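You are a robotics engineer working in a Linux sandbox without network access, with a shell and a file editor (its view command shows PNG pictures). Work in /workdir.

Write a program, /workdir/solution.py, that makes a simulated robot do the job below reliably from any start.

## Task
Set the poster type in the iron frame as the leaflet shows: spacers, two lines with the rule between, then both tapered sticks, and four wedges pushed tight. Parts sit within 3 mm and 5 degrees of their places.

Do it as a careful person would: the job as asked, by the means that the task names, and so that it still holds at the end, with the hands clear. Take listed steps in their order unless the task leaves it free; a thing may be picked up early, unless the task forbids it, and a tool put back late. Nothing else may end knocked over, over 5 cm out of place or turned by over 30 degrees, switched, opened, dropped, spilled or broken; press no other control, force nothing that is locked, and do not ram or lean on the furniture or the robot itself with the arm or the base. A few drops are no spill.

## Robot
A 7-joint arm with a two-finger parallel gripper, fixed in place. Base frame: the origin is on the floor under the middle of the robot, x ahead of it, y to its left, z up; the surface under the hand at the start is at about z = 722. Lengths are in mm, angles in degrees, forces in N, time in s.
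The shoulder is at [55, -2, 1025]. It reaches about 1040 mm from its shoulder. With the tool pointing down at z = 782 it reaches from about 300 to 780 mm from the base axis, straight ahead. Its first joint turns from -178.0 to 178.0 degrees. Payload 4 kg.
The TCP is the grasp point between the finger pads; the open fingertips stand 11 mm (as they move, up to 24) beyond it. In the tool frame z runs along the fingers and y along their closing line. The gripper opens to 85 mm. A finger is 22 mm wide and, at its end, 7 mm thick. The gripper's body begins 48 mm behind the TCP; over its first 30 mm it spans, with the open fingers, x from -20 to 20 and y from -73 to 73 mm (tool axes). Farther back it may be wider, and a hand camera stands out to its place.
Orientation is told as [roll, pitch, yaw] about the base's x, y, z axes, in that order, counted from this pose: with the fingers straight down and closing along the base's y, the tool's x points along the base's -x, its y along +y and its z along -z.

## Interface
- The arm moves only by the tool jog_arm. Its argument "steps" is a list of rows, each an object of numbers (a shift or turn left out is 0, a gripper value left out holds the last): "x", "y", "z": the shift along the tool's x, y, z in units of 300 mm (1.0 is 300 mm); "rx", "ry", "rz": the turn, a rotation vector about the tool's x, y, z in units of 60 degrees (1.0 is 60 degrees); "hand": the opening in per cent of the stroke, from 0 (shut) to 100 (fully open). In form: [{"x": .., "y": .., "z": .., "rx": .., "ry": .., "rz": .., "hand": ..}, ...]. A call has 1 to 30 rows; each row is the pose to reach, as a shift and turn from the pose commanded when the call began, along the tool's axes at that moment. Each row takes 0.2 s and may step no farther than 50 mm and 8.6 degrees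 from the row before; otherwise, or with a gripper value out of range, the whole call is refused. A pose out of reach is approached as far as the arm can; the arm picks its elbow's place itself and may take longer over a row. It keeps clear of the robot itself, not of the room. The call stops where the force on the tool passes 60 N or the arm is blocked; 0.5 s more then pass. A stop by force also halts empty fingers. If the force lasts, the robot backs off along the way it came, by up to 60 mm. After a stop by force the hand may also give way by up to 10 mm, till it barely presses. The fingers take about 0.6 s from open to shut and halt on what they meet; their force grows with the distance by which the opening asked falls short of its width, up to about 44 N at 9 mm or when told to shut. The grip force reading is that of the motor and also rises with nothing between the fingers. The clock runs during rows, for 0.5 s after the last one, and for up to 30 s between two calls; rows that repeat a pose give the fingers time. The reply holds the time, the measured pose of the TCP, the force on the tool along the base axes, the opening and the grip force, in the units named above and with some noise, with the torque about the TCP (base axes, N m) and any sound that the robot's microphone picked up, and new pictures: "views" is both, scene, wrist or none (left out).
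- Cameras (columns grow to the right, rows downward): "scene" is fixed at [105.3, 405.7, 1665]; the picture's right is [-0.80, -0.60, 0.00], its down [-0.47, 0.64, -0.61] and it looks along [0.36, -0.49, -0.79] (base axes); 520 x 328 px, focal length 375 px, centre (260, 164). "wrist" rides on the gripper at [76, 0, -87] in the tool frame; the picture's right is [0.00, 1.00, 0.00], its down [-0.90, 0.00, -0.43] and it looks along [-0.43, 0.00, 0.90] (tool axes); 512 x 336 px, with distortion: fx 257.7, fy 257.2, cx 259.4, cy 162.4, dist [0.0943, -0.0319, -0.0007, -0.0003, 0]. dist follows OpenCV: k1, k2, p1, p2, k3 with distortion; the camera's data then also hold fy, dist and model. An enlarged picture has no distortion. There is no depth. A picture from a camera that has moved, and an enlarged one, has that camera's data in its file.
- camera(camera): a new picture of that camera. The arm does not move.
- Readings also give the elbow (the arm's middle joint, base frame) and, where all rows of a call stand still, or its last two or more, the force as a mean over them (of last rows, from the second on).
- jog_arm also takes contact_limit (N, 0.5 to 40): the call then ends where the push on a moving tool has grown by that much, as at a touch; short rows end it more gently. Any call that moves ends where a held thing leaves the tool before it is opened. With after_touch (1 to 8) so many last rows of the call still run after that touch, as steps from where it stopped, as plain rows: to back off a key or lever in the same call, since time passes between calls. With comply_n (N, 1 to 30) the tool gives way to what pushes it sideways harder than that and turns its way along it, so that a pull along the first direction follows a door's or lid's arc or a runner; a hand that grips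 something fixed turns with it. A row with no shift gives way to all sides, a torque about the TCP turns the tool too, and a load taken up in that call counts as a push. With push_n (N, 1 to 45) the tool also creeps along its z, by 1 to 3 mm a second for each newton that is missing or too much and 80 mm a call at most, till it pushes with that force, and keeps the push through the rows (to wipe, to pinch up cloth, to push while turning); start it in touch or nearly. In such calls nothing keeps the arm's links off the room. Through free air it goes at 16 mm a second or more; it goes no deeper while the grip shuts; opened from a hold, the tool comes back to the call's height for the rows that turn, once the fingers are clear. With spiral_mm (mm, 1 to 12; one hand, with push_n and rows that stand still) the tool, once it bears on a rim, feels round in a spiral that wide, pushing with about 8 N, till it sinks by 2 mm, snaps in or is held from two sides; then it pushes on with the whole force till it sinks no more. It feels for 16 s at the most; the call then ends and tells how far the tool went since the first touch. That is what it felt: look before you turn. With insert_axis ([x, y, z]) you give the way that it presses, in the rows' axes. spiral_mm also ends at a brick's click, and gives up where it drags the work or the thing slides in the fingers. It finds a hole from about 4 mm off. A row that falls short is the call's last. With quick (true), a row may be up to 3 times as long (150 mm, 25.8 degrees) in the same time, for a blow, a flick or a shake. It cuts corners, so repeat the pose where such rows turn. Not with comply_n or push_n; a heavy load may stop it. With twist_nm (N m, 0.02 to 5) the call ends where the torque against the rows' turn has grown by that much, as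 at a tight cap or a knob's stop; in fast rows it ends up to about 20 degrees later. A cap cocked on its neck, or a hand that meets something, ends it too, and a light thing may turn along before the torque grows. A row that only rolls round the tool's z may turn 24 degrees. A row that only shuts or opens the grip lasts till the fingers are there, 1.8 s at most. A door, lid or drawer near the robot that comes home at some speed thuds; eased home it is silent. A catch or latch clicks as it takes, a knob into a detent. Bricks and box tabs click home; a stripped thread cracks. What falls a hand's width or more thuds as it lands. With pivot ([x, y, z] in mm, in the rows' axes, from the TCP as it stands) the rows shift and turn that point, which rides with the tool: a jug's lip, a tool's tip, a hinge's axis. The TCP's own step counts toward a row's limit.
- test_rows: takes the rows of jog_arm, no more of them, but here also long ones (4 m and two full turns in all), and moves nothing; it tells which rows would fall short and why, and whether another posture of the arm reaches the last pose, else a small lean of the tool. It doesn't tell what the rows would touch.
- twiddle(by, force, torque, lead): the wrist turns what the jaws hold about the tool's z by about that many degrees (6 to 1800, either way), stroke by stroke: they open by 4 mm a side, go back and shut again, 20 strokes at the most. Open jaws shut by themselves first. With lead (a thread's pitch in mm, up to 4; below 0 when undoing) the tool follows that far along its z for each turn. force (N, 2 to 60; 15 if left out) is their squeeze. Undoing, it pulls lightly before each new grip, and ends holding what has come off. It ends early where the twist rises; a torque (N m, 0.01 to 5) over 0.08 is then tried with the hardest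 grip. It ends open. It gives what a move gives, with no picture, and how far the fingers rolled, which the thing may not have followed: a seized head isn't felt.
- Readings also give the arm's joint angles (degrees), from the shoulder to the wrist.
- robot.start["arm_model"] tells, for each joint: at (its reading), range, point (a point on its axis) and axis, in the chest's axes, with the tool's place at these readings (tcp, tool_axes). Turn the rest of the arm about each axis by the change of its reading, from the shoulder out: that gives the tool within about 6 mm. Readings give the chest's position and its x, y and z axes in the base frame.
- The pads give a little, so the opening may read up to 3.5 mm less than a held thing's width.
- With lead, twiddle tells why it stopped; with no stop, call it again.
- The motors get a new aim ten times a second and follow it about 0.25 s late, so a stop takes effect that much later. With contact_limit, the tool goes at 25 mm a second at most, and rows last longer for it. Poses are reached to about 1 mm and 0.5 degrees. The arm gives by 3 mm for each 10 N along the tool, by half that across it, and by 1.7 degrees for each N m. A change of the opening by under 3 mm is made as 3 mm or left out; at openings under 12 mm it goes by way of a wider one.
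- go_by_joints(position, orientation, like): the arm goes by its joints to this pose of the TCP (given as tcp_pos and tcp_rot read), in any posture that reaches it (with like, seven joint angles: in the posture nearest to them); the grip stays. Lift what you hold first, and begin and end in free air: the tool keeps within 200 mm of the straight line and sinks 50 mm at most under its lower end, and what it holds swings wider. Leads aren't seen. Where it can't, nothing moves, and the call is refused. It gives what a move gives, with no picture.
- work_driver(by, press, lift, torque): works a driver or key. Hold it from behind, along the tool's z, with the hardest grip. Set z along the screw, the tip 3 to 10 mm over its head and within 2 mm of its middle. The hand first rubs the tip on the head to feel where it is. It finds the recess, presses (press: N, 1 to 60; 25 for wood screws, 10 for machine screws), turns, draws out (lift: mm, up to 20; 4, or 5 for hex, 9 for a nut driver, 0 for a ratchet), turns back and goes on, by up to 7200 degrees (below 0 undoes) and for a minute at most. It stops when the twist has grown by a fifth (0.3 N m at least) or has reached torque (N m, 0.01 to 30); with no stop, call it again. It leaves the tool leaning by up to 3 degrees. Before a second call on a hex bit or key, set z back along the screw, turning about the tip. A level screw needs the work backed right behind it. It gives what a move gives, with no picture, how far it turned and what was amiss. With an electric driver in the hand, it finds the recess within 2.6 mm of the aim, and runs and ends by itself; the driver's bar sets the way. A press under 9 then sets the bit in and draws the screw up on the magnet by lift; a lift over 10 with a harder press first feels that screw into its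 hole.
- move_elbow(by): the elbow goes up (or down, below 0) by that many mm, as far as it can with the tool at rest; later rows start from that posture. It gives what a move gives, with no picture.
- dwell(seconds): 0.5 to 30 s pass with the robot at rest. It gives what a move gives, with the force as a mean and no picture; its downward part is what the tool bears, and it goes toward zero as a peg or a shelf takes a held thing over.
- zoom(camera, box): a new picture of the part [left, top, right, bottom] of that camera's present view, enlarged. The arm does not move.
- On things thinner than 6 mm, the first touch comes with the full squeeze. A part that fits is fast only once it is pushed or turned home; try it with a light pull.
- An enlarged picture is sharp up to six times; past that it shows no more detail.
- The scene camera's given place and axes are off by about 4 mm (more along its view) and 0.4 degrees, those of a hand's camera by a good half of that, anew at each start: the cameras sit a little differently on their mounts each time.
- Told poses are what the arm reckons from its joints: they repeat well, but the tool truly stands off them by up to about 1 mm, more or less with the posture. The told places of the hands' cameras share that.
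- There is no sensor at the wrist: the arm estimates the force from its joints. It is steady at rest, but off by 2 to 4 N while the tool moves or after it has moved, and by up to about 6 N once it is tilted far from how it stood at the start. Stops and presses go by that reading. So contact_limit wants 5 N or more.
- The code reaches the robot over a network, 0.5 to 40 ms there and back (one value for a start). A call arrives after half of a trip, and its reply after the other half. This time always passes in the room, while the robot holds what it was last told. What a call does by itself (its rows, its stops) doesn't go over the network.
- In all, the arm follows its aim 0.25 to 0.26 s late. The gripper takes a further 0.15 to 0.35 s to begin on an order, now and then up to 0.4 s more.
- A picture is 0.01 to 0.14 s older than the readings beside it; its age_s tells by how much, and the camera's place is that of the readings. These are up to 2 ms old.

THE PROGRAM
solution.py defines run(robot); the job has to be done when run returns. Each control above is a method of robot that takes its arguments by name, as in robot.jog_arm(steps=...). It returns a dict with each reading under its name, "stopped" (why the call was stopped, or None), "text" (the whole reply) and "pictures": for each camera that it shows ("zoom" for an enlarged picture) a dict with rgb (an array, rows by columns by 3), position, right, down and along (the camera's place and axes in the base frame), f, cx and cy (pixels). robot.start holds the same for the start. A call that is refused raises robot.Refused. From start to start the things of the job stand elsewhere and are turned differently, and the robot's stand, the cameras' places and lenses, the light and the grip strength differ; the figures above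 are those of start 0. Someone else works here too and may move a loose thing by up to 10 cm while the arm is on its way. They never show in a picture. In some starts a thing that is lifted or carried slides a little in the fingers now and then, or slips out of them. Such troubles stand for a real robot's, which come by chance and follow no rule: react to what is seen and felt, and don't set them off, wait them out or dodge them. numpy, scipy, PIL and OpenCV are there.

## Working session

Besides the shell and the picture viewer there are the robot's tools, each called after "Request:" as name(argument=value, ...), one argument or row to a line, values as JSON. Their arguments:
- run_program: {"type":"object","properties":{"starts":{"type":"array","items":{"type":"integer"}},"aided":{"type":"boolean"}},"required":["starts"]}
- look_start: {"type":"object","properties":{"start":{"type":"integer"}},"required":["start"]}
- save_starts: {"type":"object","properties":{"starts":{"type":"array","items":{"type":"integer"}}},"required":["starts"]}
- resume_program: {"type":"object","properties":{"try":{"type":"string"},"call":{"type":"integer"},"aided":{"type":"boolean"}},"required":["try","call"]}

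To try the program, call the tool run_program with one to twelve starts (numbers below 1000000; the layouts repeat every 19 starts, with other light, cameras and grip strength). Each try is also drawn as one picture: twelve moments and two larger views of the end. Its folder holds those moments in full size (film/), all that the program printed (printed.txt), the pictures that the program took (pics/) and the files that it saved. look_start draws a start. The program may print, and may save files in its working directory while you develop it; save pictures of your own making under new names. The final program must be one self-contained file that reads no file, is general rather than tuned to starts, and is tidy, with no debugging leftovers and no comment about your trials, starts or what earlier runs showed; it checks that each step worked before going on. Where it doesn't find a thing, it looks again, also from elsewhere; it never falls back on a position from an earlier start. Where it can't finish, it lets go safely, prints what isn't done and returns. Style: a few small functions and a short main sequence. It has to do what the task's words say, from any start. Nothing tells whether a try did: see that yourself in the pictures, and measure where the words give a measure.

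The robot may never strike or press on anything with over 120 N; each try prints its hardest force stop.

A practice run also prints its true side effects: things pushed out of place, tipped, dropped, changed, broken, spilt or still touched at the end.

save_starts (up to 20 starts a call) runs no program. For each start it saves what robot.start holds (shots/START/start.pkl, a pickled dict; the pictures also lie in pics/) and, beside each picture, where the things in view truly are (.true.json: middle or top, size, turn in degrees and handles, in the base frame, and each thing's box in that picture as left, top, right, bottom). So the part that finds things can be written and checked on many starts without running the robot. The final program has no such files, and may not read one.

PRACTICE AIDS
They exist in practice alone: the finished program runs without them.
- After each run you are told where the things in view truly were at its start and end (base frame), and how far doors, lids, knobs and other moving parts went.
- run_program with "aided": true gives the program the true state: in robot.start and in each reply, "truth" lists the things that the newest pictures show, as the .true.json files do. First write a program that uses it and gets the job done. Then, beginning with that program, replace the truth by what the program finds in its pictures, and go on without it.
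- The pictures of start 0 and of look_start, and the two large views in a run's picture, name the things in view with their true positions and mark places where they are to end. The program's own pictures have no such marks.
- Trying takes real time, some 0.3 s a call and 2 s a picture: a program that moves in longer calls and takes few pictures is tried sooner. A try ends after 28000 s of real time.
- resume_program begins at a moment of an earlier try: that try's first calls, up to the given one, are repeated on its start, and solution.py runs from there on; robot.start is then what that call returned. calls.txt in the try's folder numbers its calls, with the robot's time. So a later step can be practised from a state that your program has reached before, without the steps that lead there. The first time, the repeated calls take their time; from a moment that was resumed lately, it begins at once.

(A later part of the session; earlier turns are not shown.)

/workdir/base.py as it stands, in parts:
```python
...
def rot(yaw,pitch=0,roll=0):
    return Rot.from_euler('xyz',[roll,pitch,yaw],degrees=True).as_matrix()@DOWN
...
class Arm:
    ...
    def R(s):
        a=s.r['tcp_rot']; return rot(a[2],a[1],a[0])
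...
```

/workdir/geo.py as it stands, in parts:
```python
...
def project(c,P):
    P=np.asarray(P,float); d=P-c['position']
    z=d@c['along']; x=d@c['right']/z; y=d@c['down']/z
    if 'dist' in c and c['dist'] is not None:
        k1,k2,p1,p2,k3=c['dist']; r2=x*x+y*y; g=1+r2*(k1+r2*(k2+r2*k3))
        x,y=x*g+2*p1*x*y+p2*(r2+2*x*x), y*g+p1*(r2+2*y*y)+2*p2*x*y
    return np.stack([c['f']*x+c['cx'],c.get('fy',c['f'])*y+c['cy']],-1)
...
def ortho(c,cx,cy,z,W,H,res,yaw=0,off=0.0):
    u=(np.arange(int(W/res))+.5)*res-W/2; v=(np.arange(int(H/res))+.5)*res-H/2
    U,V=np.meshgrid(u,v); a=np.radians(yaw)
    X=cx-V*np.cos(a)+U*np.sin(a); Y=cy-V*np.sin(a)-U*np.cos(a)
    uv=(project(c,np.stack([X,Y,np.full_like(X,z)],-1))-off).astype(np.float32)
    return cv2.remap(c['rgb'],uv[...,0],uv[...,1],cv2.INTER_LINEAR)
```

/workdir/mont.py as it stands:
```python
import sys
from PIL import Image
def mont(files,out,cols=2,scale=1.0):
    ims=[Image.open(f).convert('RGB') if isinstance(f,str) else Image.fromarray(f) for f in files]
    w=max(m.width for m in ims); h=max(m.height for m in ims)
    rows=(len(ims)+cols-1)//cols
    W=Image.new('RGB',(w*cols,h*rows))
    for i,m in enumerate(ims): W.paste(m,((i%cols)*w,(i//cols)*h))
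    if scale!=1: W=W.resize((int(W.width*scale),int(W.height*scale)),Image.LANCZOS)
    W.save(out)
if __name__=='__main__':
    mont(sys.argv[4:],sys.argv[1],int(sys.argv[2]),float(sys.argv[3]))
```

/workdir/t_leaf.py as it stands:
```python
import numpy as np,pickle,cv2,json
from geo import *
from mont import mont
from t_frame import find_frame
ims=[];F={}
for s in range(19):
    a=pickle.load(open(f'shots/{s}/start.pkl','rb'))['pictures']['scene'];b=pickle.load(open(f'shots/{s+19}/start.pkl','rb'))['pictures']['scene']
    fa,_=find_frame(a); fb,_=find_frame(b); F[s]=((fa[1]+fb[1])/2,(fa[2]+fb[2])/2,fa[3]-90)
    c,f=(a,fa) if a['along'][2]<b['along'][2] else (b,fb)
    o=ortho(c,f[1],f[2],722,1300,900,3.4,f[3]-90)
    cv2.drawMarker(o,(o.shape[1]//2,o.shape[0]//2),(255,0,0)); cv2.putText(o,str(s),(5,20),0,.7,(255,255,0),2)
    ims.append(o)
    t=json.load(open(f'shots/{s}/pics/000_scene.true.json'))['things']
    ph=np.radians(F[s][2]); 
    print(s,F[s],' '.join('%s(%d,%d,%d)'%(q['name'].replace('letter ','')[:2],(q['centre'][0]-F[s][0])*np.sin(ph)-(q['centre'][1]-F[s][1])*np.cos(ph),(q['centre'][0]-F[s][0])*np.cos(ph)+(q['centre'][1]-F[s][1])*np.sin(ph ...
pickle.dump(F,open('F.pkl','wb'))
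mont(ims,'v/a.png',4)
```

View /workdir/v/a.png

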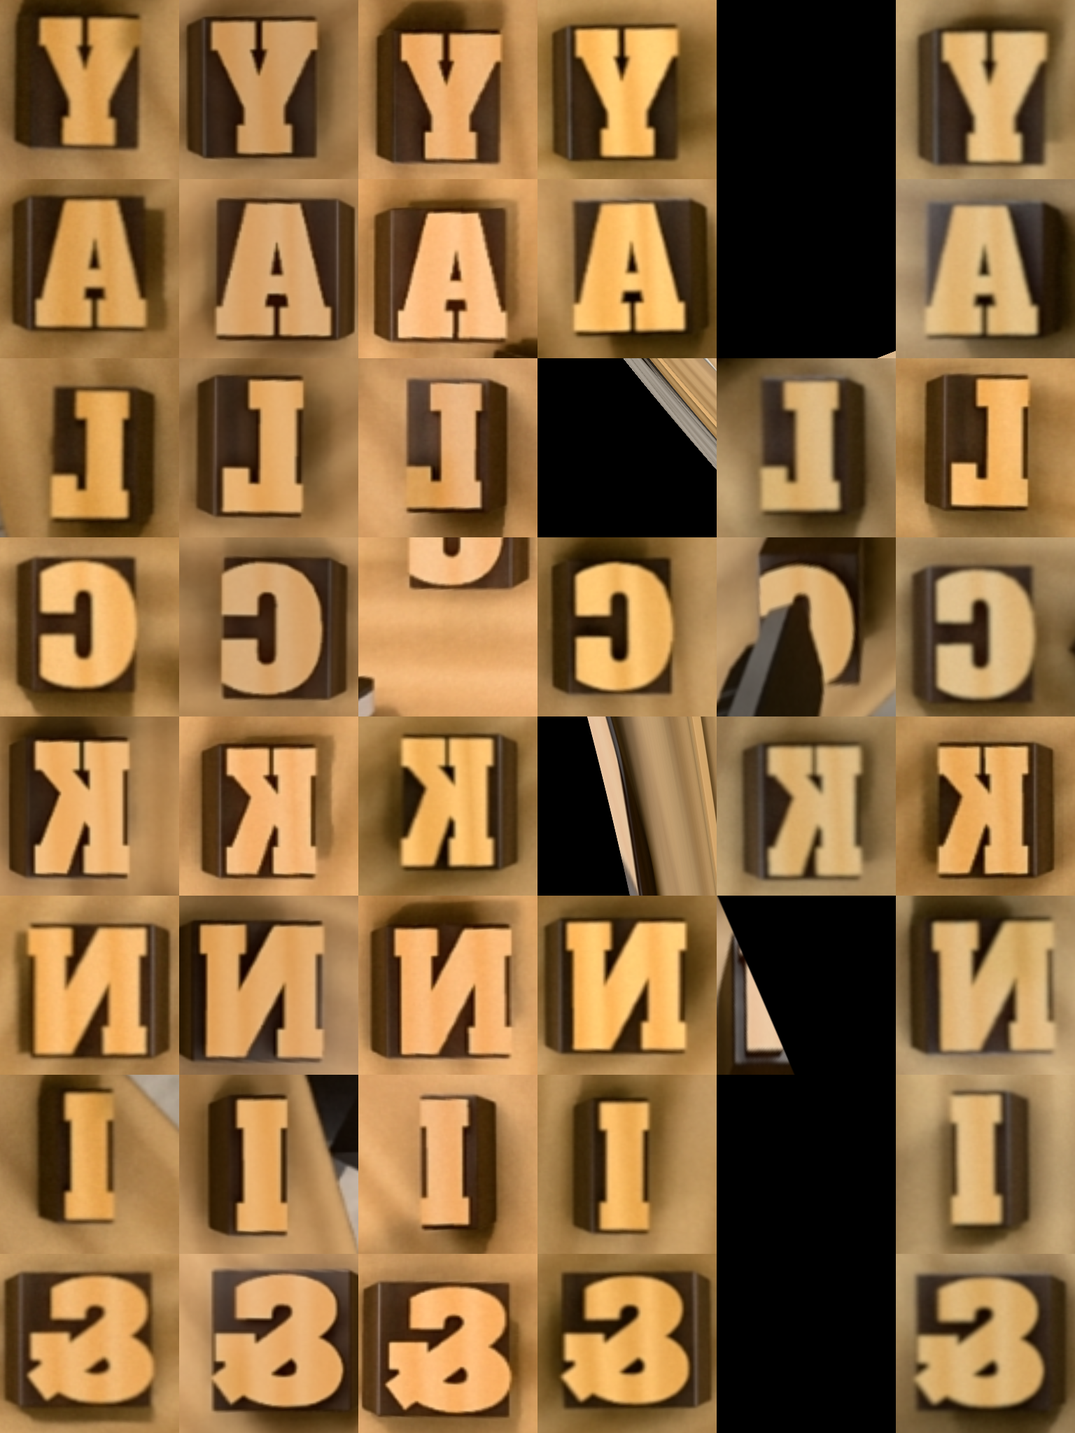

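```bash
cd /workdir && cat > t_ov.py <<'E'
import numpy as np,pickle,cv2,glob
from geo import *
from mont import mont
ims=[]
for s in (0,20,22,5,6,7,27,10,11,33,15,2):
    d=pickle.load(open(f'runs/009_start{s}/keep.pkl','rb'))
    ov=[r for t,r in d['keep'] if t=='over']
    ims.append(ov[0]['pictures']['wrist']['rgb'])
mont(ims,'v/a.png',3,1)
E
python t_ov.py
```

```text
(no output)
```

View /workdir/v/a.png

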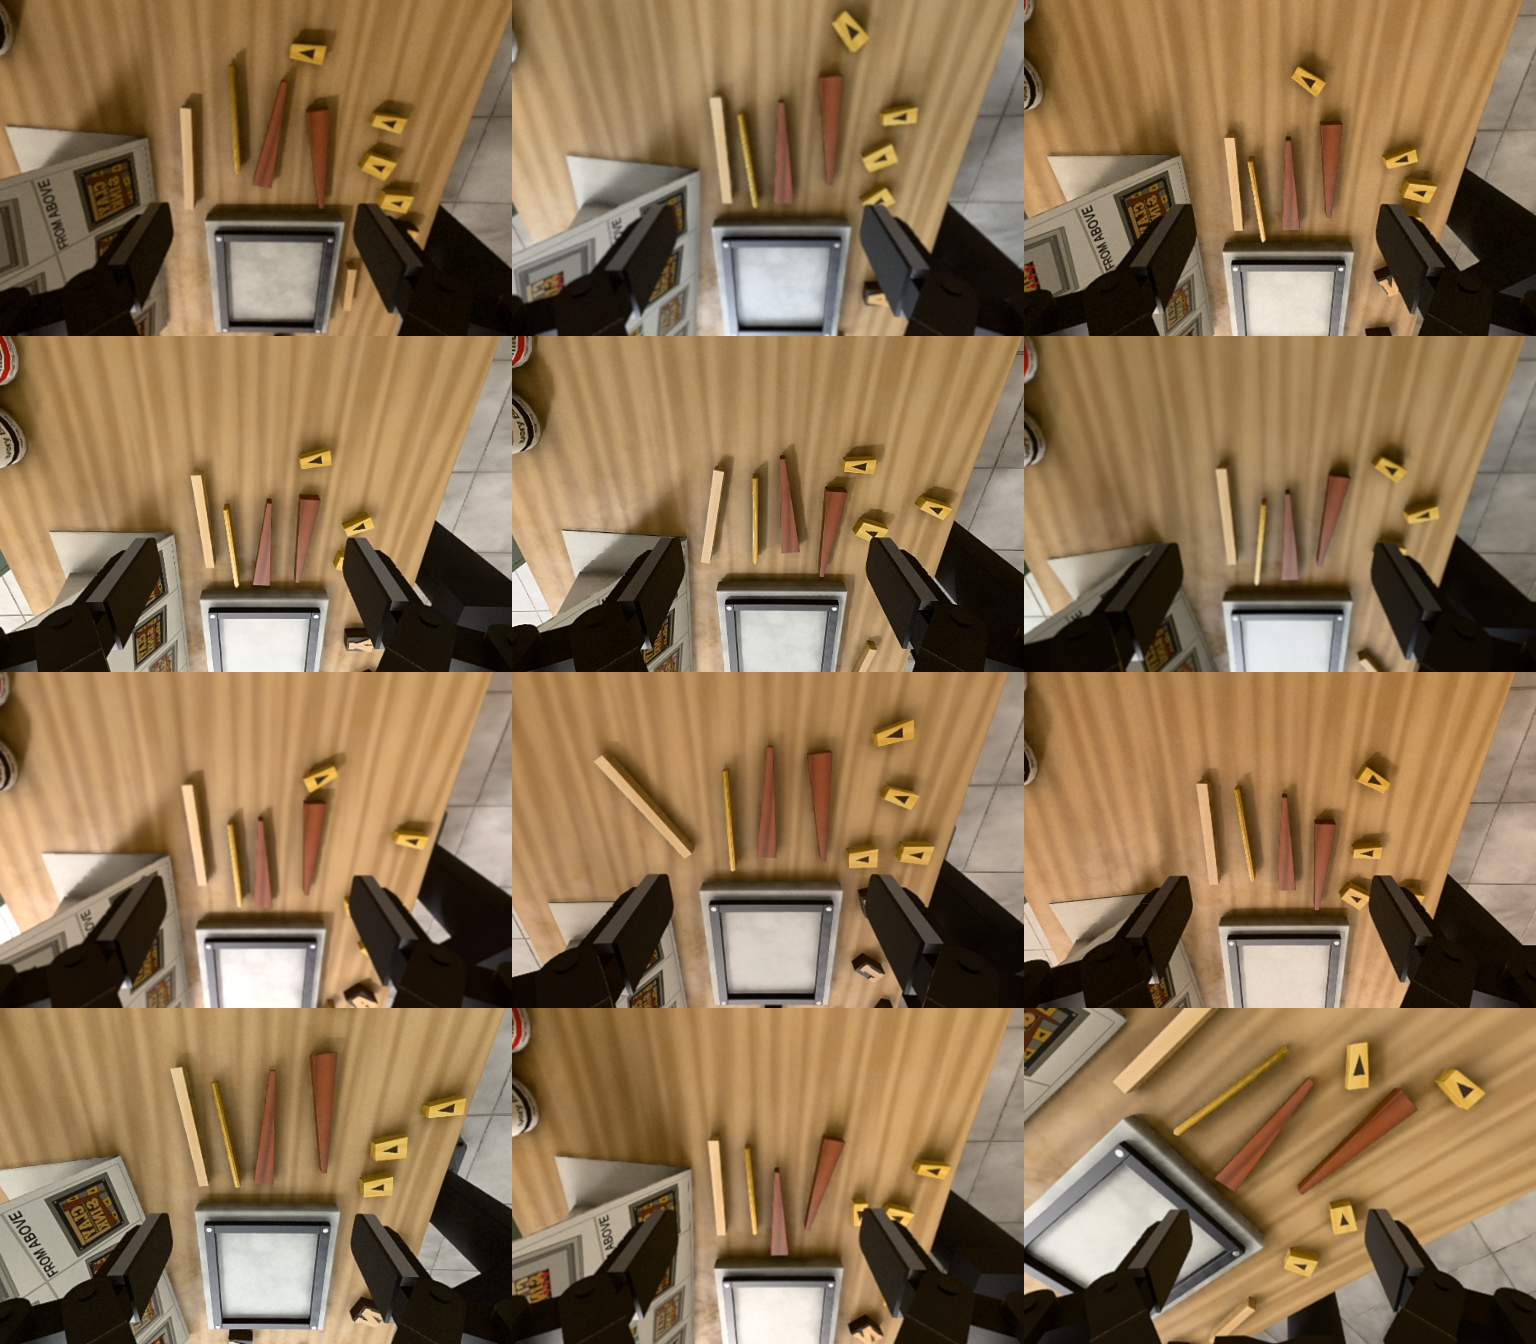

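```bash
cd /workdir && python - <<'E'
import json,glob,pickle,numpy as np
F=pickle.load(open('F.pkl','rb'))
seen={}
def add(s,things):
    for q in things:
        if not any(k in q['name'] for k in ('letter','spacer','wedge','stick','rule','ampersand')): seen[(s%19,q['name'],tuple(q['centre']))]=q
for s in range(38):
    for f in glob.glob(f'shots/{s}/pics/*.true.json'): add(s,json.load(open(f))['things'])
for f in glob.glob('runs/009_start*/keep.pkl'):
    s=int(f.split('start')[1].split('/')[0])
    for t,r in pickle.load(open(f,'rb'))['keep']: add(s,r['truth'])
for (s,n,c),q in sorted(seen.items()):
    ph=np.radians(F[s][2]); dx,dy=c[0]-F[s][0],c[1]-F[s][1]
    print(s,n,c,q['size'],q['yaw'],q.get('tilt'),'rf',round(dx*np.sin(ph)-dy*np.cos(ph)),round(dx*np.cos(ph)+dy*np.sin(ph)),F[s][2])
E
python t_leaf.py > /dev/null
```

```text
(no output)
```

View /workdir/v/a.png

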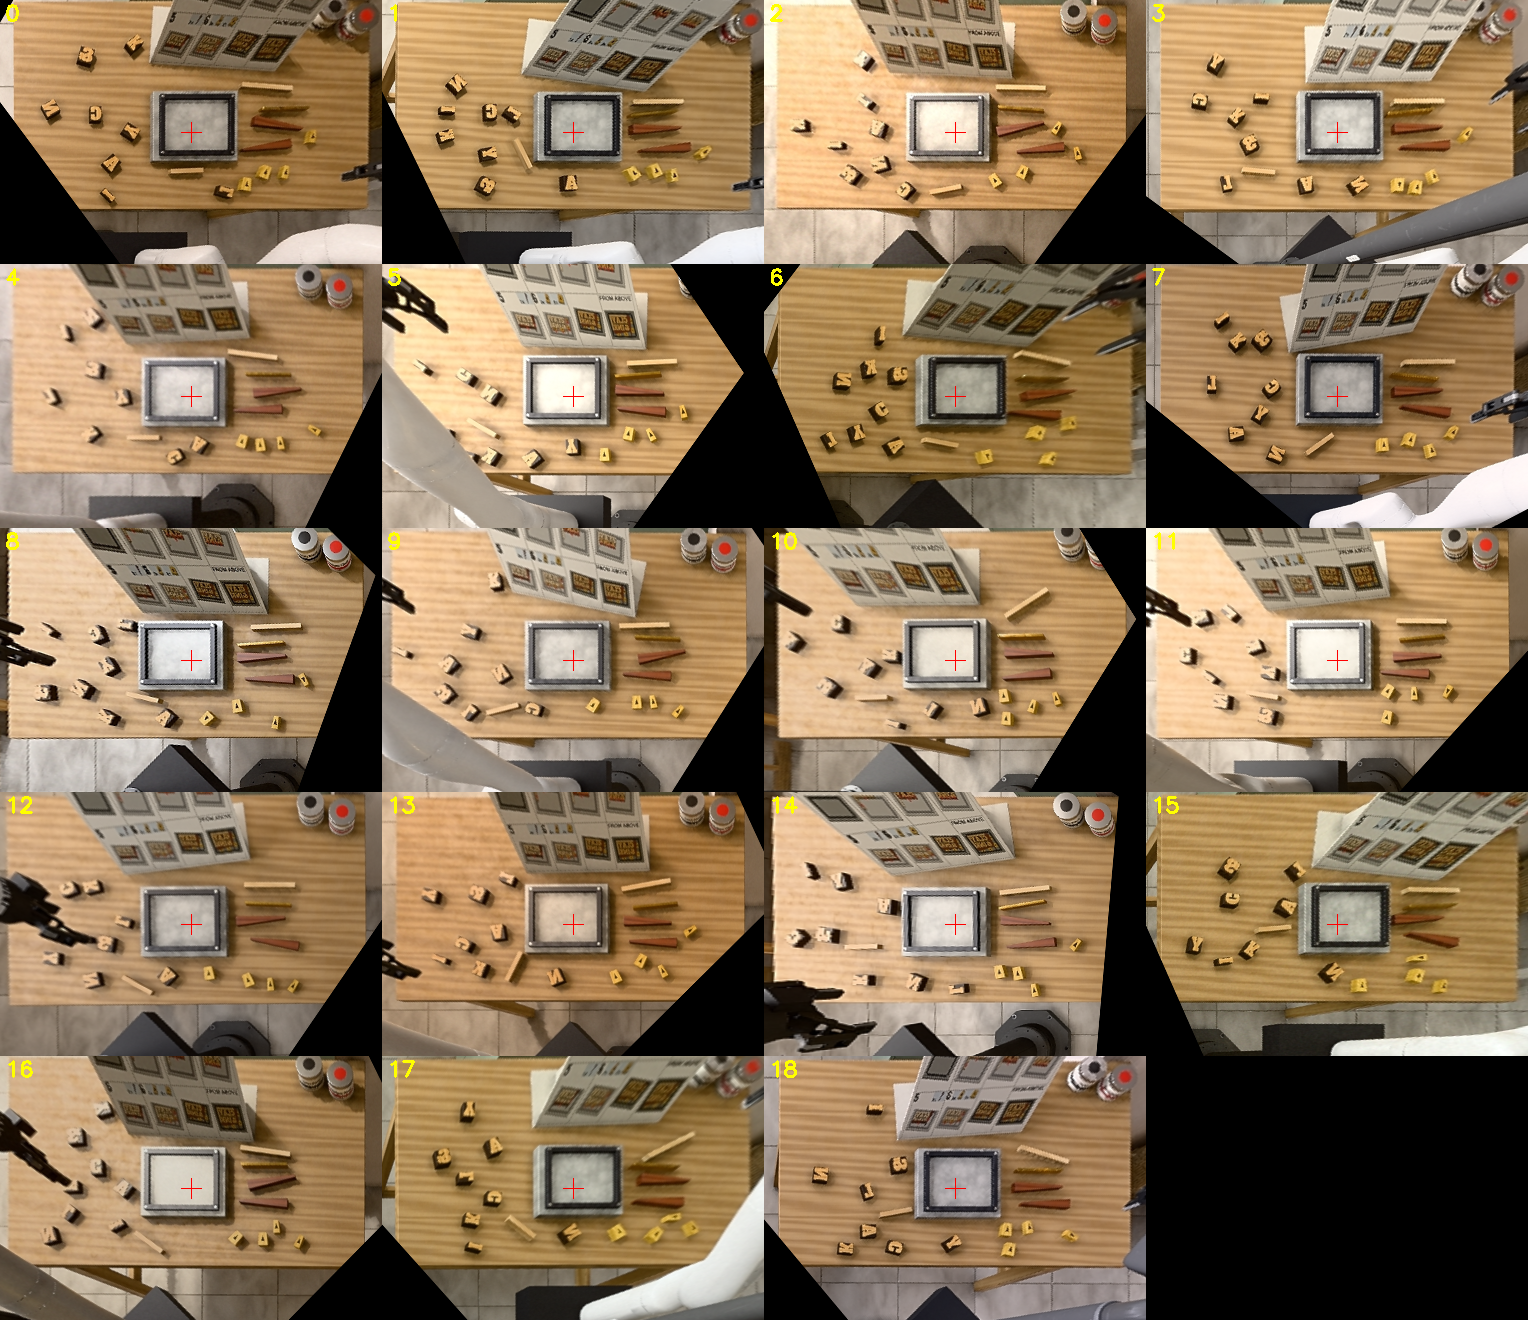

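```bash
cd /workdir && python - <<'E'
import pickle,numpy as np,cv2
from geo import *
from base import rot
from mont import mont
k=pickle.load(open('runs/010_start0/keep.pkl','rb')); ims=[]
for r,z in k:
    c=z['pictures']['zoom']; im=cv2.resize(c['rgb'],None,fx=1.5,fy=1.5); R=rot(r['tcp_rot'][2]); p=np.array(r['tcp_pos']); print(r['tcp_rot'],c['rgb'].shape,c['position'],p)
    for zz in (0,-50,-100,-150,-200):
        for x in (-100,-50,0,50,100):
            u=project(c,p+R@[x,0,zz])*1.5; cv2.circle(im,(int(u[0]),int(u[1])),3,(255,0,0) if x>0 else (0,255,0) if x==0 else (0,100,255),-1)
    ims.append(im)
mont(ims,'v/a.png',2)
E
```

```text
[0.3, 0.0, -127.2] (328, 520, 3) [ 105.3  405.7 1665. ] [399.5 150.2 999.8]
[0.1, 0.3, 53.6] (328, 520, 3) [ 105.3  405.7 1665. ] [ 400.1  150.  1000. ]
```

View /workdir/v/a.png

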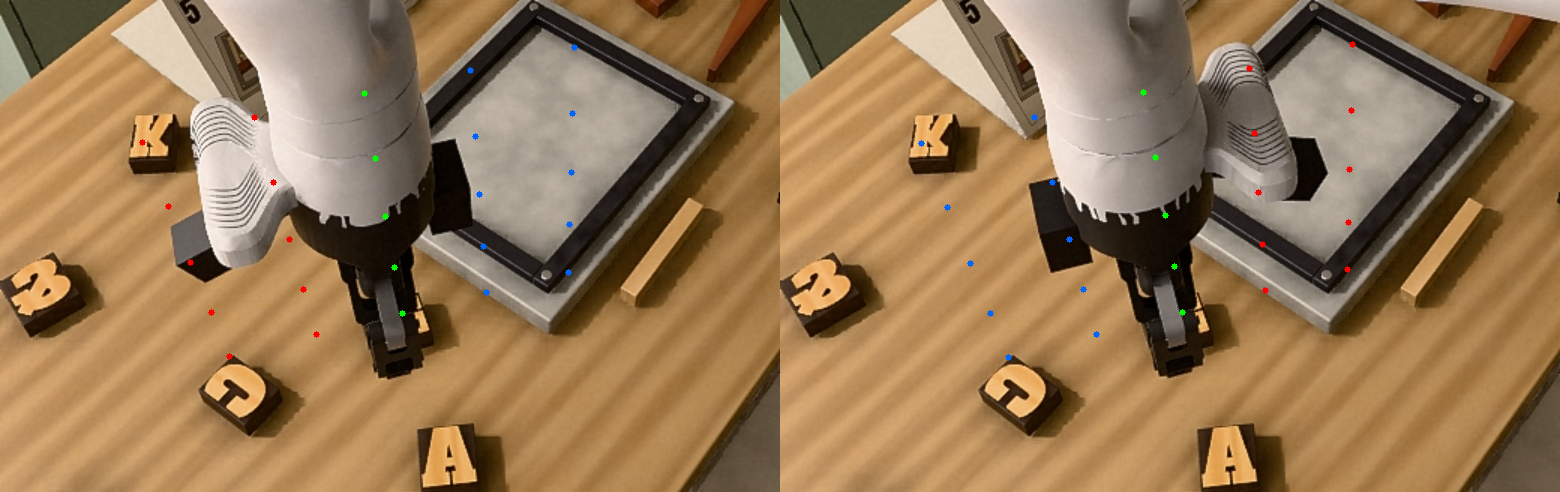

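```bash
cd /workdir && python - <<'E'
import pickle,numpy as np,cv2
from geo import *
from mont import mont
ims=[]
for s in (0,20,22,7,11,15):
    d=pickle.load(open(f'runs/009_start{s}/keep.pkl','rb'))
    for t,r in d['keep'][:2]:
        ims.append(ortho(r['pictures']['wrist'],d['frame'][0],d['frame'][1],758,330,290,0.85,d['frame'][2],off=.5))
mont(ims,'v/a.png',4)
print(cv2.__version__)
E
```

```text
4.12.0
```

View /workdir/v/a.png

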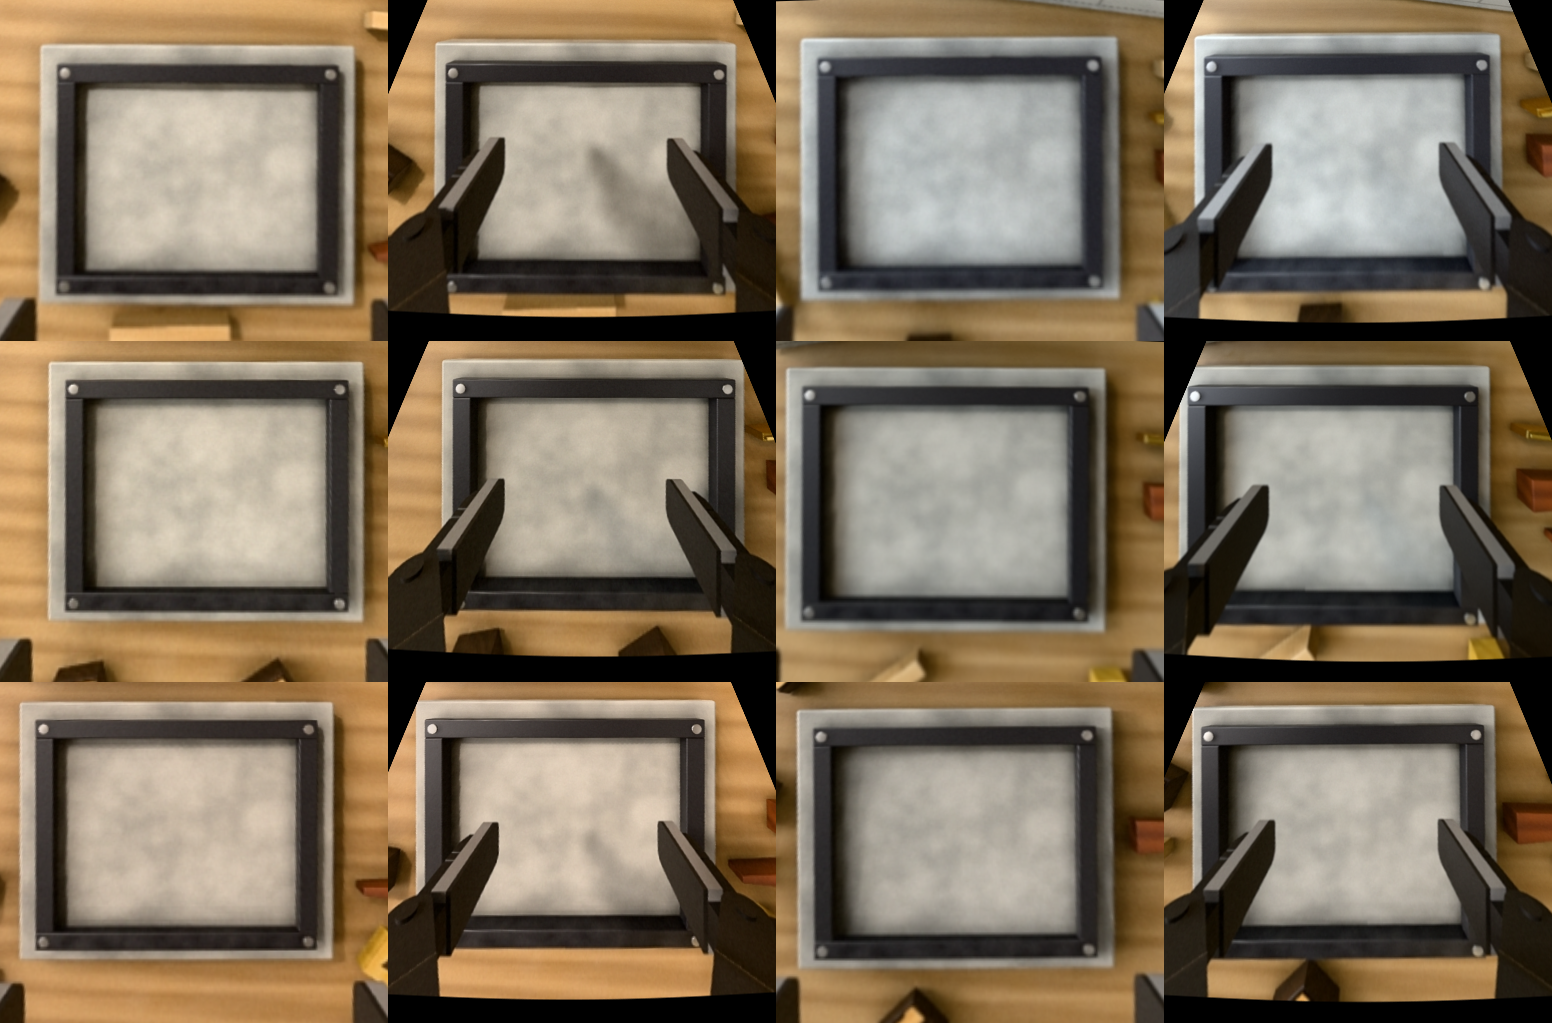

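```bash
cd /workdir && mkdir -p src && cat > src/a_head.py <<'E'
"""Sets the poster type in the iron frame and locks it with the sticks and wedges.

Lengths are in mm and angles in degrees. A pose is a 4 x 4 matrix in the base frame. A part's pose is that of the
middle of its foot. The hand's pose has z up along the fingers and y along their closing line; its camera sits at -x.
"""
import itertools

import cv2
import numpy as np
from scipy.optimize import least_squares
from scipy.spatial.transform import Rotation

E
cat > src/b_geometry.py <<'E'

# ---------------------------------------------------------------- geometry

def pose(x=0, y=0, z=0, yaw=0, pitch=0, roll=0):
    return poses(np.array([[x, y, z, yaw, pitch, roll]], float))[0]


def poses(rows):
    result = np.tile(np.eye(4), (len(rows), 1, 1))
    result[:, :3, :3] = Rotation.from_euler('ZYX', rows[:, 3:], degrees=True).as_matrix()
    result[:, :3, 3] = rows[:, :3]
    return result


def numbers(place):
    """x, y, z, yaw, pitch and roll of a pose."""
    return np.r_[place[:3, 3], Rotation.from_matrix(place[:3, :3]).as_euler('ZYX', degrees=True)]


def apply(place, points):
    return np.asarray(points, float) @ place[..., :3, :3].swapaxes(-1, -2) + place[..., None, :3, 3]


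def between(first, second):
    """The second pose in the axes of the first."""
    return np.linalg.inv(first) @ second


def taper(length, wide, narrow):
    """Outline along x, with the narrow end at +x."""
    return np.array([[-length, -wide], [length, -narrow], [length, narrow], [-length, wide]]) / 2


def box(length, width):
    return taper(length, width, width)


def circle(radius, x=0, y=0):
    angles = np.radians(np.arange(0, 360, 15))
    return np.c_[x + radius * np.cos(angles), y + radius * np.sin(angles)]


def rim(outline, z, gap=2.0):
    """Points along an outline at height z, and the normals to the right of its way."""
    ways = np.roll(outline, -1, 0) - outline
    lengths = np.linalg.norm(ways, axis=1)
    ends = np.cumsum(lengths)
    count = max(24, int(ends[-1] / gap))
    along = (np.arange(count) + 0.5) * ends[-1] / count
    side = np.searchsorted(ends, along)
    units = ways[side] / lengths[side, None]
    points = outline[side] + units * (along - ends[side] + lengths[side])[:, None]
    return np.c_[points, np.full(count, z)], np.c_[units[:, 1], -units[:, 0], np.zeros(count)]

E
cat > src/d_vision.py <<'E'

# ---------------------------------------------------------------- seeing

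class Picture:
    def __init__(self, data, mount=np.eye(4)):
        self.told = np.eye(4)
        self.told[:3] = np.column_stack([data[key] for key in ('right', 'down', 'along', 'position')])
        self.place = self.told @ mount
        self.on_hand = data.get('dist') is not None
        self.lens = data['dist'] if self.on_hand else np.zeros(5)
        self.focal = np.array([data['f'], data.get('fy') or data['f']])
        self.centre = np.array([data['cx'], data['cy']]) - 0.5
        self.image = cv2.GaussianBlur(data['rgb'].astype(np.float32), (0, 0), 0.6)

    def slopes(self, points):
        local = (points - self.place[:3, 3]) @ self.place[:3, :3]
        return np.clip(local[..., :2] / np.maximum(local[..., 2:], 1), -1.2, 1.2)

    def pixels(self, points):
        x, y = np.moveaxis(self.slopes(points), -1, 0)
        k1, k2, p1, p2, k3 = self.lens
        r2 = x * x + y * y
        gain = 1 + r2 * (k1 + r2 * (k2 + r2 * k3))
        bent = [x * gain + 2 * p1 * x * y + p2 * (r2 + 2 * x * x), y * gain + 2 * p2 * x * y + p1 * (r2 + 2 * y * y)]
        return (np.stack(bent, -1) * self.focal + self.centre).astype(np.float32)

    def colours(self, points):
        return cv2.remap(self.image, self.pixels(points), None, cv2.INTER_CUBIC, borderMode=cv2.BORDER_REPLICATE)

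    def worth(self, points):
        """How well the points show: best from straight above, not at all past the border or behind open fingers."""
        pixels = self.pixels(points)
        inside = np.minimum(pixels, self.image.shape[1::-1] - pixels).min(-1) / 25
        if self.on_hand:
            x, y = np.moveaxis(self.slopes(points), -1, 0)
            inside = np.minimum(inside, np.maximum(0.3 - abs(x), 0.12 + 0.8 * np.maximum(abs(x) - 0.47, 0) - y) * 12)
        sight = self.place[:3, 3] - points
        return np.clip(inside, 0, 1) * (sight[..., 2] / np.linalg.norm(sight, axis=-1)) ** 8


def top_view(pictures, centre, size, grain):
    """The pictures laid onto the level plane of a pose: the cells' places, their log colours and which were seen."""
    x, y = np.meshgrid(*[np.arange(-side / 2, side / 2 + grain, grain) for side in size])
    points = apply(centre, np.dstack([x, y, 0 * x]))
    weights = [picture.worth(points)[..., None] + 1e-9 for picture in pictures]
    colours = sum(w * picture.colours(points) for w, picture in zip(weights, pictures)) / sum(weights)
    return points, np.log(np.maximum(colours, 0) + 20).astype(np.float32), sum(weights)[..., 0] > 1e-5


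def stencil(shape, yaw, grain):
    """The shape's shades, turned by yaw, and the share of each cell that it covers."""
    half = int(np.linalg.norm(shape.patches[0][0][0], axis=1).max() / grain) + 1
    layers = np.zeros((8 * half + 4, 8 * half + 4, 2), np.float32)
    for outlines, shade in shape.patches:
        corners = [(outline @ pose(yaw=yaw)[:2, :2].T / grain + half) * 4 + 1.5 for outline in outlines]
        cv2.fillPoly(layers, [np.int32(c * 16) for c in corners], (shade, 1), shift=4)
    shades, cover = cv2.split(cv2.resize(layers, (2 * half + 1,) * 2, interpolation=cv2.INTER_AREA))
    return shades / np.maximum(cover, 1e-6), cover / cover.sum()


def match(pictures, shape, centre, size, grain=2.0, yaws=None, count=1):
    """The best (score, pose) pairs of a shape that stands on the plane of `centre`, by normalised correlation."""
    points, colours, seen = top_view(pictures, centre @ pose(z=shape.height), size, grain)
    image = colours @ np.float32(shape.channel)
    image -= image.mean()
    best, best_yaw = np.zeros(image.shape), np.zeros(image.shape)
    for yaw in shape.yaws if yaws is None else yaws:
        shades, cover = stencil(shape, yaw, grain)
        shades -= (shades * cover).sum()
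        shades /= np.sqrt((shades ** 2 * cover).sum())
        variance = cv2.filter2D(image ** 2, -1, cover) - cv2.filter2D(image, -1, cover) ** 2
        score = seen * cv2.filter2D(image, -1, shades * cover) / np.sqrt(abs(variance) + shape.faint ** 2)
        best_yaw[score > best] = yaw
        best = np.maximum(best, score)
    found = []
    for _ in range(count):
        cell = np.unravel_index(best.argmax(), best.shape)
        found.append((best[cell], pose(*points[cell][:2], centre[2, 3], numbers(centre)[3] + best_yaw[cell])))
        best[np.linalg.norm(points - points[cell], axis=-1) < 25] = 0
    return found


def edge_scores(picture, shape, places, reach):
    """Mean contrast across the shape's edges, for each of the poses."""
    points, normals, signed = shape.edges
    eye = apply(np.linalg.inv(places[0]), [picture.place[:3, 3]])
    shown = (points[:, 2] > 0) | (((eye - points) * normals).sum(1) > 12)
    points, normals, signed = points[shown], normals[shown], signed[shown]
    step = (picture.colours(apply(places, points - reach * normals))
            - picture.colours(apply(places, points + reach * normals)))
    contrast = np.where(signed, step.mean(-1), np.sqrt((step ** 2).mean(-1)))
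    return (contrast / (abs(contrast) + 30)).mean(-1)


def fit(picture, shape, guess, spread):
    """Score and pose where the edges fit best; spread is the doubt in x, y, z, yaw, pitch and roll."""
    random = np.random.default_rng(0)
    pixel = np.linalg.norm(picture.place[:3, 3] - guess[:3, 3]) / picture.focal[0]
    spread = np.r_[spread, np.zeros(6 - len(spread))]
    trials = random.uniform(-1, 1, (900, 6)) * spread
    for scale in 0.7 ** np.arange(9):
        scores = edge_scores(picture, shape, guess @ poses(trials), max(pixel, 1.5 * scale))
        leaders = trials[np.argsort(-scores)[:20]]
        mixes = leaders[random.integers(20, size=(3, 300))]
        trials = np.r_[leaders, mixes[0] + 0.5 * (mixes[1] - mixes[2]) + random.normal(0, 0.1 * scale, (300, 6)) * spread]
    return scores.max(), guess @ pose(*leaders[0])


def calibrate(sightings, frame):
    """The hand camera's true mount and the frame's pose, from (picture, rivet, point where it seemed to be)."""
    def errors(values):
        mount, rivets = pose(*values[:6]), apply(frame @ pose(*values[6:8], 0, values[8]), RIVETS)
        misses = []
        for picture, rivet, point in sightings:
            local = apply(np.linalg.inv(picture.told @ mount), [rivets[rivet]])[0]
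            misses += list(local[:2] - picture.slopes(point) * local[2])
        return np.r_[misses, 0.05 * values[:6]]

    result = least_squares(errors, np.zeros(9), loss='soft_l1', f_scale=0.4)
    return pose(*result.x[:6]), frame @ pose(*result.x[6:8], 0, result.x[8]), np.sqrt(np.mean(result.fun ** 2))

E
cat > src/c_shapes.py <<'E'

# ---------------------------------------------------------------- the things

class Shape:
    """What a thing looks like from above.

    patches: (outlines, shade) pairs, painted in turn; channel: the mix of log red, green and blue that they refer to;
    faint: contrast in that channel that counts as noise; marks: outlines with the brighter side on their left.
    """

    def __init__(self, outline, height, patches, channel, faint, yaws, marks=(), plain=True):
        self.outline, self.height, self.patches = outline, height, patches
        self.channel, self.faint, self.yaws = channel, faint, yaws
        rims = [rim(mark, height) + (True,) for mark in marks]
        rims += [rim(outline, z, 3.0) + (False,) for z in (height, 0) if plain]
        if rims:
            self.edges = [np.concatenate(column) for column in zip(*[(p, n, [s] * len(p)) for p, n, s in rims])]


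GREY = (0.33, 0.33, 0.33)
RIVETS = np.array([[x, y, 13.5] for x in (-112.5, 112.5) for y in (-90, 90)])
RIVET = Shape(None, 0, None, None, None, None, [circle(4.5)], False)
FRAME = Shape(box(275, 228), 12, [([box(260, 215)], 1), ([box(240, 195)], 0), ([box(206, 161)], 1),
                                  ([circle(4.5, x, y) for x, y, _ in RIVETS], 1)], (0, 0.3, 0.7), 0.1, range(0, 180, 3))
E
cat > build.sh <<'E'
#!/bin/bash
cat src/[a-y]_*.py > sol.py
E
chmod +x build.sh; ./build.sh
cat > t_cal.py <<'E'
import pickle,time,sys
from sol import *
out={}
for s in (0,20,22,5,6,7,27,10,11,33,15,2):
    d=pickle.load(open(f'runs/009_start{s}/keep.pkl','rb')); t=time.time()
    sc=Picture(d['start']['pictures']['scene'])
    f=match([sc],FRAME,pose(300,0,746),(1500,1700),5.0,count=40)
    g=[q for q in f if np.linalg.norm(q[1][:2,3]-f[0][1][:2,3])>100]
    t1=time.time()-t
    ps=[Picture(r['pictures']['wrist']) for t_,r in d['keep'] if t_ in('high','low')]
    s2,fr=match(ps[:1],FRAME,f[0][1],(360,320),1.5,np.arange(-6,6.1,1))[0]
    S=[];sco=[]
    for p in ps:
        for i,q in enumerate(apply(fr,RIVETS)):
            if p.worth(q[None])[0]>0.1:
                e,pl=fit(p,RIVET,pose(*q),(7,7)); sco.append(round(float(e),2))
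                if e>0.25: S.append((p,i,pl[:3,3]))
    m,fr2,rms=calibrate(S,fr)
    out[s]=(m,fr2)
    print(s,'scene %.2f %.2f'%(f[0][0],g[0][0] if g else 0),numbers(f[0][1])[[0,1,3]].round(),'wrist %.2f'%s2,numbers(fr2)[[0,1,3]].round(1),numbers(m).round(2),len(S),len(sco),min(sco),round(rms,2),round(t1,1),round(time.time()-t,1))
pickle.dump(out,open('cal.pkl','wb'))
E
python t_cal.py
```

```text
0 scene 0.88 0.40 [ 525. -150.   90.] wrist 0.83 [ 511.6 -152.6   90. ] [-2.62 -0.05  0.85 -0.26  0.14 -0.03] 21 21 0.64 0.5 1.1 1.7
20 scene 0.81 0.39 [ 515. -160.   90.] wrist 0.82 [ 510.3 -152.5   90.1] [ 1.19 -0.45  2.91  0.34  0.02  0.12] 22 22 0.64 0.58 1.1 1.7
22 scene 0.88 0.46 [385. 395. 135.] wrist 0.82 [399.7 395.8 135.1] [-0.88 -0.57  1.23 -0.15 -0.13  0.07] 21 21 0.67 0.49 1.1 1.7
5 scene 0.77 0.42 [505. -20.  90.] wrist 0.81 [511.7  -1.5  89.9] [ 3.03  0.34  2.81  0.05  0.13 -0.06] 21 21 0.76 0.52 1.1 1.6
6 scene 0.73 0.43 [440. 350. 135.] wrist 0.81 [435.1 361.2 134.9] [-1.82  0.12  2.36  0.17 -0.   -0.15] 21 21 0.72 0.55 1.0 1.6
7 scene 0.67 0.44 [510. -70.  90.] wrist 0.82 [510.9 -53.1  89.9] [ 3.09 -0.94  5.55  0.03 -0.08  0.06] 21 21 0.29 2.72 1.0 1.6
27 scene 0.71 0.42 [395. 380. 135.] wrist 0.83 [398.2 394.  134.9] [-0.05 -0.53  2.13 -0.16  0.42 -0.05] 22 22 0.65 0.54 1.0 1.5
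10 scene 0.77 0.49 [515. 265. 135.] wrist 0.82 [506.9 289.8 134.9] [ 0.19  1.4   8.63 -0.05  0.17 -0.01] 20 22 0.21 2.53 1.0 1.6
11 scene 0.75 0.39 [ 500. -115.   90.] wrist 0.80 [ 511.4 -102.2   90. ] [ 1.18 -1.23 -0.77  0.02  0.11 -0.08] 22 22 0.68 0.48 1.0 1.6
33 scene 0.72 0.39 [510. 350. 135.] wrist 0.81 [505.8 360.  135.1] [-1.32 -1.8   0.48 -0.13 -0.08  0.13] 22 22 0.75 0.49 1.0 1.6
15 scene 0.78 0.41 [505. -15.  90.] wrist 0.81 [511.7  -4.1  89.9] [ 1.62  1.16  1.89  0.41 -0.11  0.21] 20 20 0.72 0.53 1.0 1.6
2 scene 0.88 0.39 [510. 350. 135.] wrist 0.61 [504.5 359.1 135.4] [ 1.31 -0.51 -3.62 -0.04  0.47 -0.14] 15 15 0.72 0.46 1.1 1.5
```

```bash
cd /workdir && cat > t_cal2.py <<'E'
import pickle,time,sys
from sol import *
np.set_printoptions(suppress=True,precision=2,linewidth=200)
C=pickle.load(open('cal.pkl','rb'))
for s in (0,20,22,5,6,7,27,10,11,33,15):
    d=pickle.load(open(f'runs/009_start{s}/keep.pkl','rb')); fr=C[s][1]
    ps=[Picture(r['pictures']['wrist']) for t_,r in d['keep'] if t_ in('high','low')]
    S=[]
    for k,p in enumerate(ps):
        for i,q in enumerate(apply(fr,RIVETS)):
            if p.worth(q[None])[0]>0.1:
                e,pl=fit(p,RIVET,pose(*q),(7,7))
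                if e>0.5: S.append((p,i,pl[:3,3],k))
                else: print('weak',s,k,i,e,d['keep'][k][1]['tcp_pos'])
    def errors(v):
        mount, rivets = pose(*v[:6]), apply(fr @ pose(*v[6:8], 0, v[8]), RIVETS*[1+v[9]/225,1+v[10]/180,1])
        m=[]
        for picture, rivet, point,k in S:
            local = apply(np.linalg.inv(picture.told @ mount), [rivets[rivet]])[0]
            m += list(local[:2] - picture.slopes(point) * local[2])
        return np.r_[m,0.05*v[:6]]
    r=least_squares(errors,np.zeros(11),loss='soft_l1',f_scale=.4)
    print(s,r.x,np.sqrt(np.mean(r.fun**2)).round(2))
    if s in(0,22,7):
        e=r.fun[:-6].reshape(-1,2); K=np.array([q[3] for q in S])
        for k in np.unique(K): print('   ',k,e[K==k].ravel())
E
python t_cal2.py
```

```text
0 [-2.9   0.19 -0.41 -0.29  0.19 -0.02 -0.09  0.1   0.01  0.37  1.59] 0.3
    0 [ 0.25 -0.17  0.37  0.12]
    1 [-0.15 -0.02 -0.22  0.22]
    2 [-0.22 -0.31 -0.07 -0.14]
    3 [ 0.16  0.39 -0.78  0.43 -0.21  0.54]
    4 [ 0.12 -0.43  0.39 -0.26]
    5 [ 0.02 -0.17 -0.07 -0.14]
    6 [ 0.   -0.74  0.15 -0.22 -0.43 -0.59]
    7 [-0.17  0.35  0.15  0.28]
    8 [0.35 0.4  0.06 0.31]
20 [ 1.1   0.28  1.33  0.36  0.04  0.21  0.12  0.01 -0.05  0.96  1.94] 0.37
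22 [-0.84 -0.22 -0.28 -0.2  -0.13  0.11 -0.02 -0.16  0.01  0.86  1.9 ] 0.21
    0 [-0.36 -0.14  0.32  0.12]
    1 [-0.12  0.17  0.15  0.17]
    2 [ 0.1  -0.24 -0.09 -0.28]
    3 [-0.08 -0.3  -0.1   0.17  0.13  0.07]
    4 [ 0.34 -0.04 -0.44 -0.49]
    5 [ 0.17  0.47 -0.09  0.22]
    6 [-0.03  0.35  0.01  0.03  0.   -0.34]
    7 [-0.11 -0.27  0.24 -0.11]
    8 [-0.01  0.27 -0.06  0.09]
5 [ 3.    0.67  1.21  0.05  0.13 -0.03  0.08 -0.14 -0.    1.02  1.9 ] 0.18
6 [-2.27  0.72  0.63  0.14  0.1  -0.07  0.   -0.05  0.02  1.13  2.09] 0.18
7 [ 2.73 -0.42  3.93 -0.01  0.02  0.13  0.09 -0.17  0.01  0.94  1.98] 0.27
    0 [-0.12 -0.23  0.86  0.11  0.28  0.43]
    1 [-0.52  0.08 -0.09 -0.05]
    2 [-0.38  0.22 -0.18  0.17]
    3 [-0.06  0.47 -0.34  0.15 -0.29  0.14  0.06 -0.07]
    4 [ 0.32 -0.09  0.25 -0.13]
    5 [ 0.48 -0.18  0.29 -0.21]
    6 [ 0.   -0.46 -0.03 -0.46  0.02 -0.59]
    7 [ 0.11  0.03 -0.15  0.23]
    8 [-0.09  0.03 -0.02  0.14]
27 [ 0.01  0.06  0.61 -0.25  0.41  0.03 -0.02 -0.25  0.06  0.92  2.02] 0.26
10 [ 0.16  1.59  6.98  0.01  0.19 -0.01  0.19 -0.06  0.01  1.16  2.15] 0.18
11 [ 1.42 -0.81 -2.3   0.02  0.05 -0.02  0.08 -0.17 -0.    0.79  1.86] 0.19
33 [-1.26 -1.51 -1.08 -0.13 -0.1   0.14  0.06 -0.03 -0.01  0.91  1.86] 0.2
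15 [ 1.43  1.5   0.15  0.46 -0.08  0.22  0.06 -0.08 -0.02  1.09  1.98] 0.2
```

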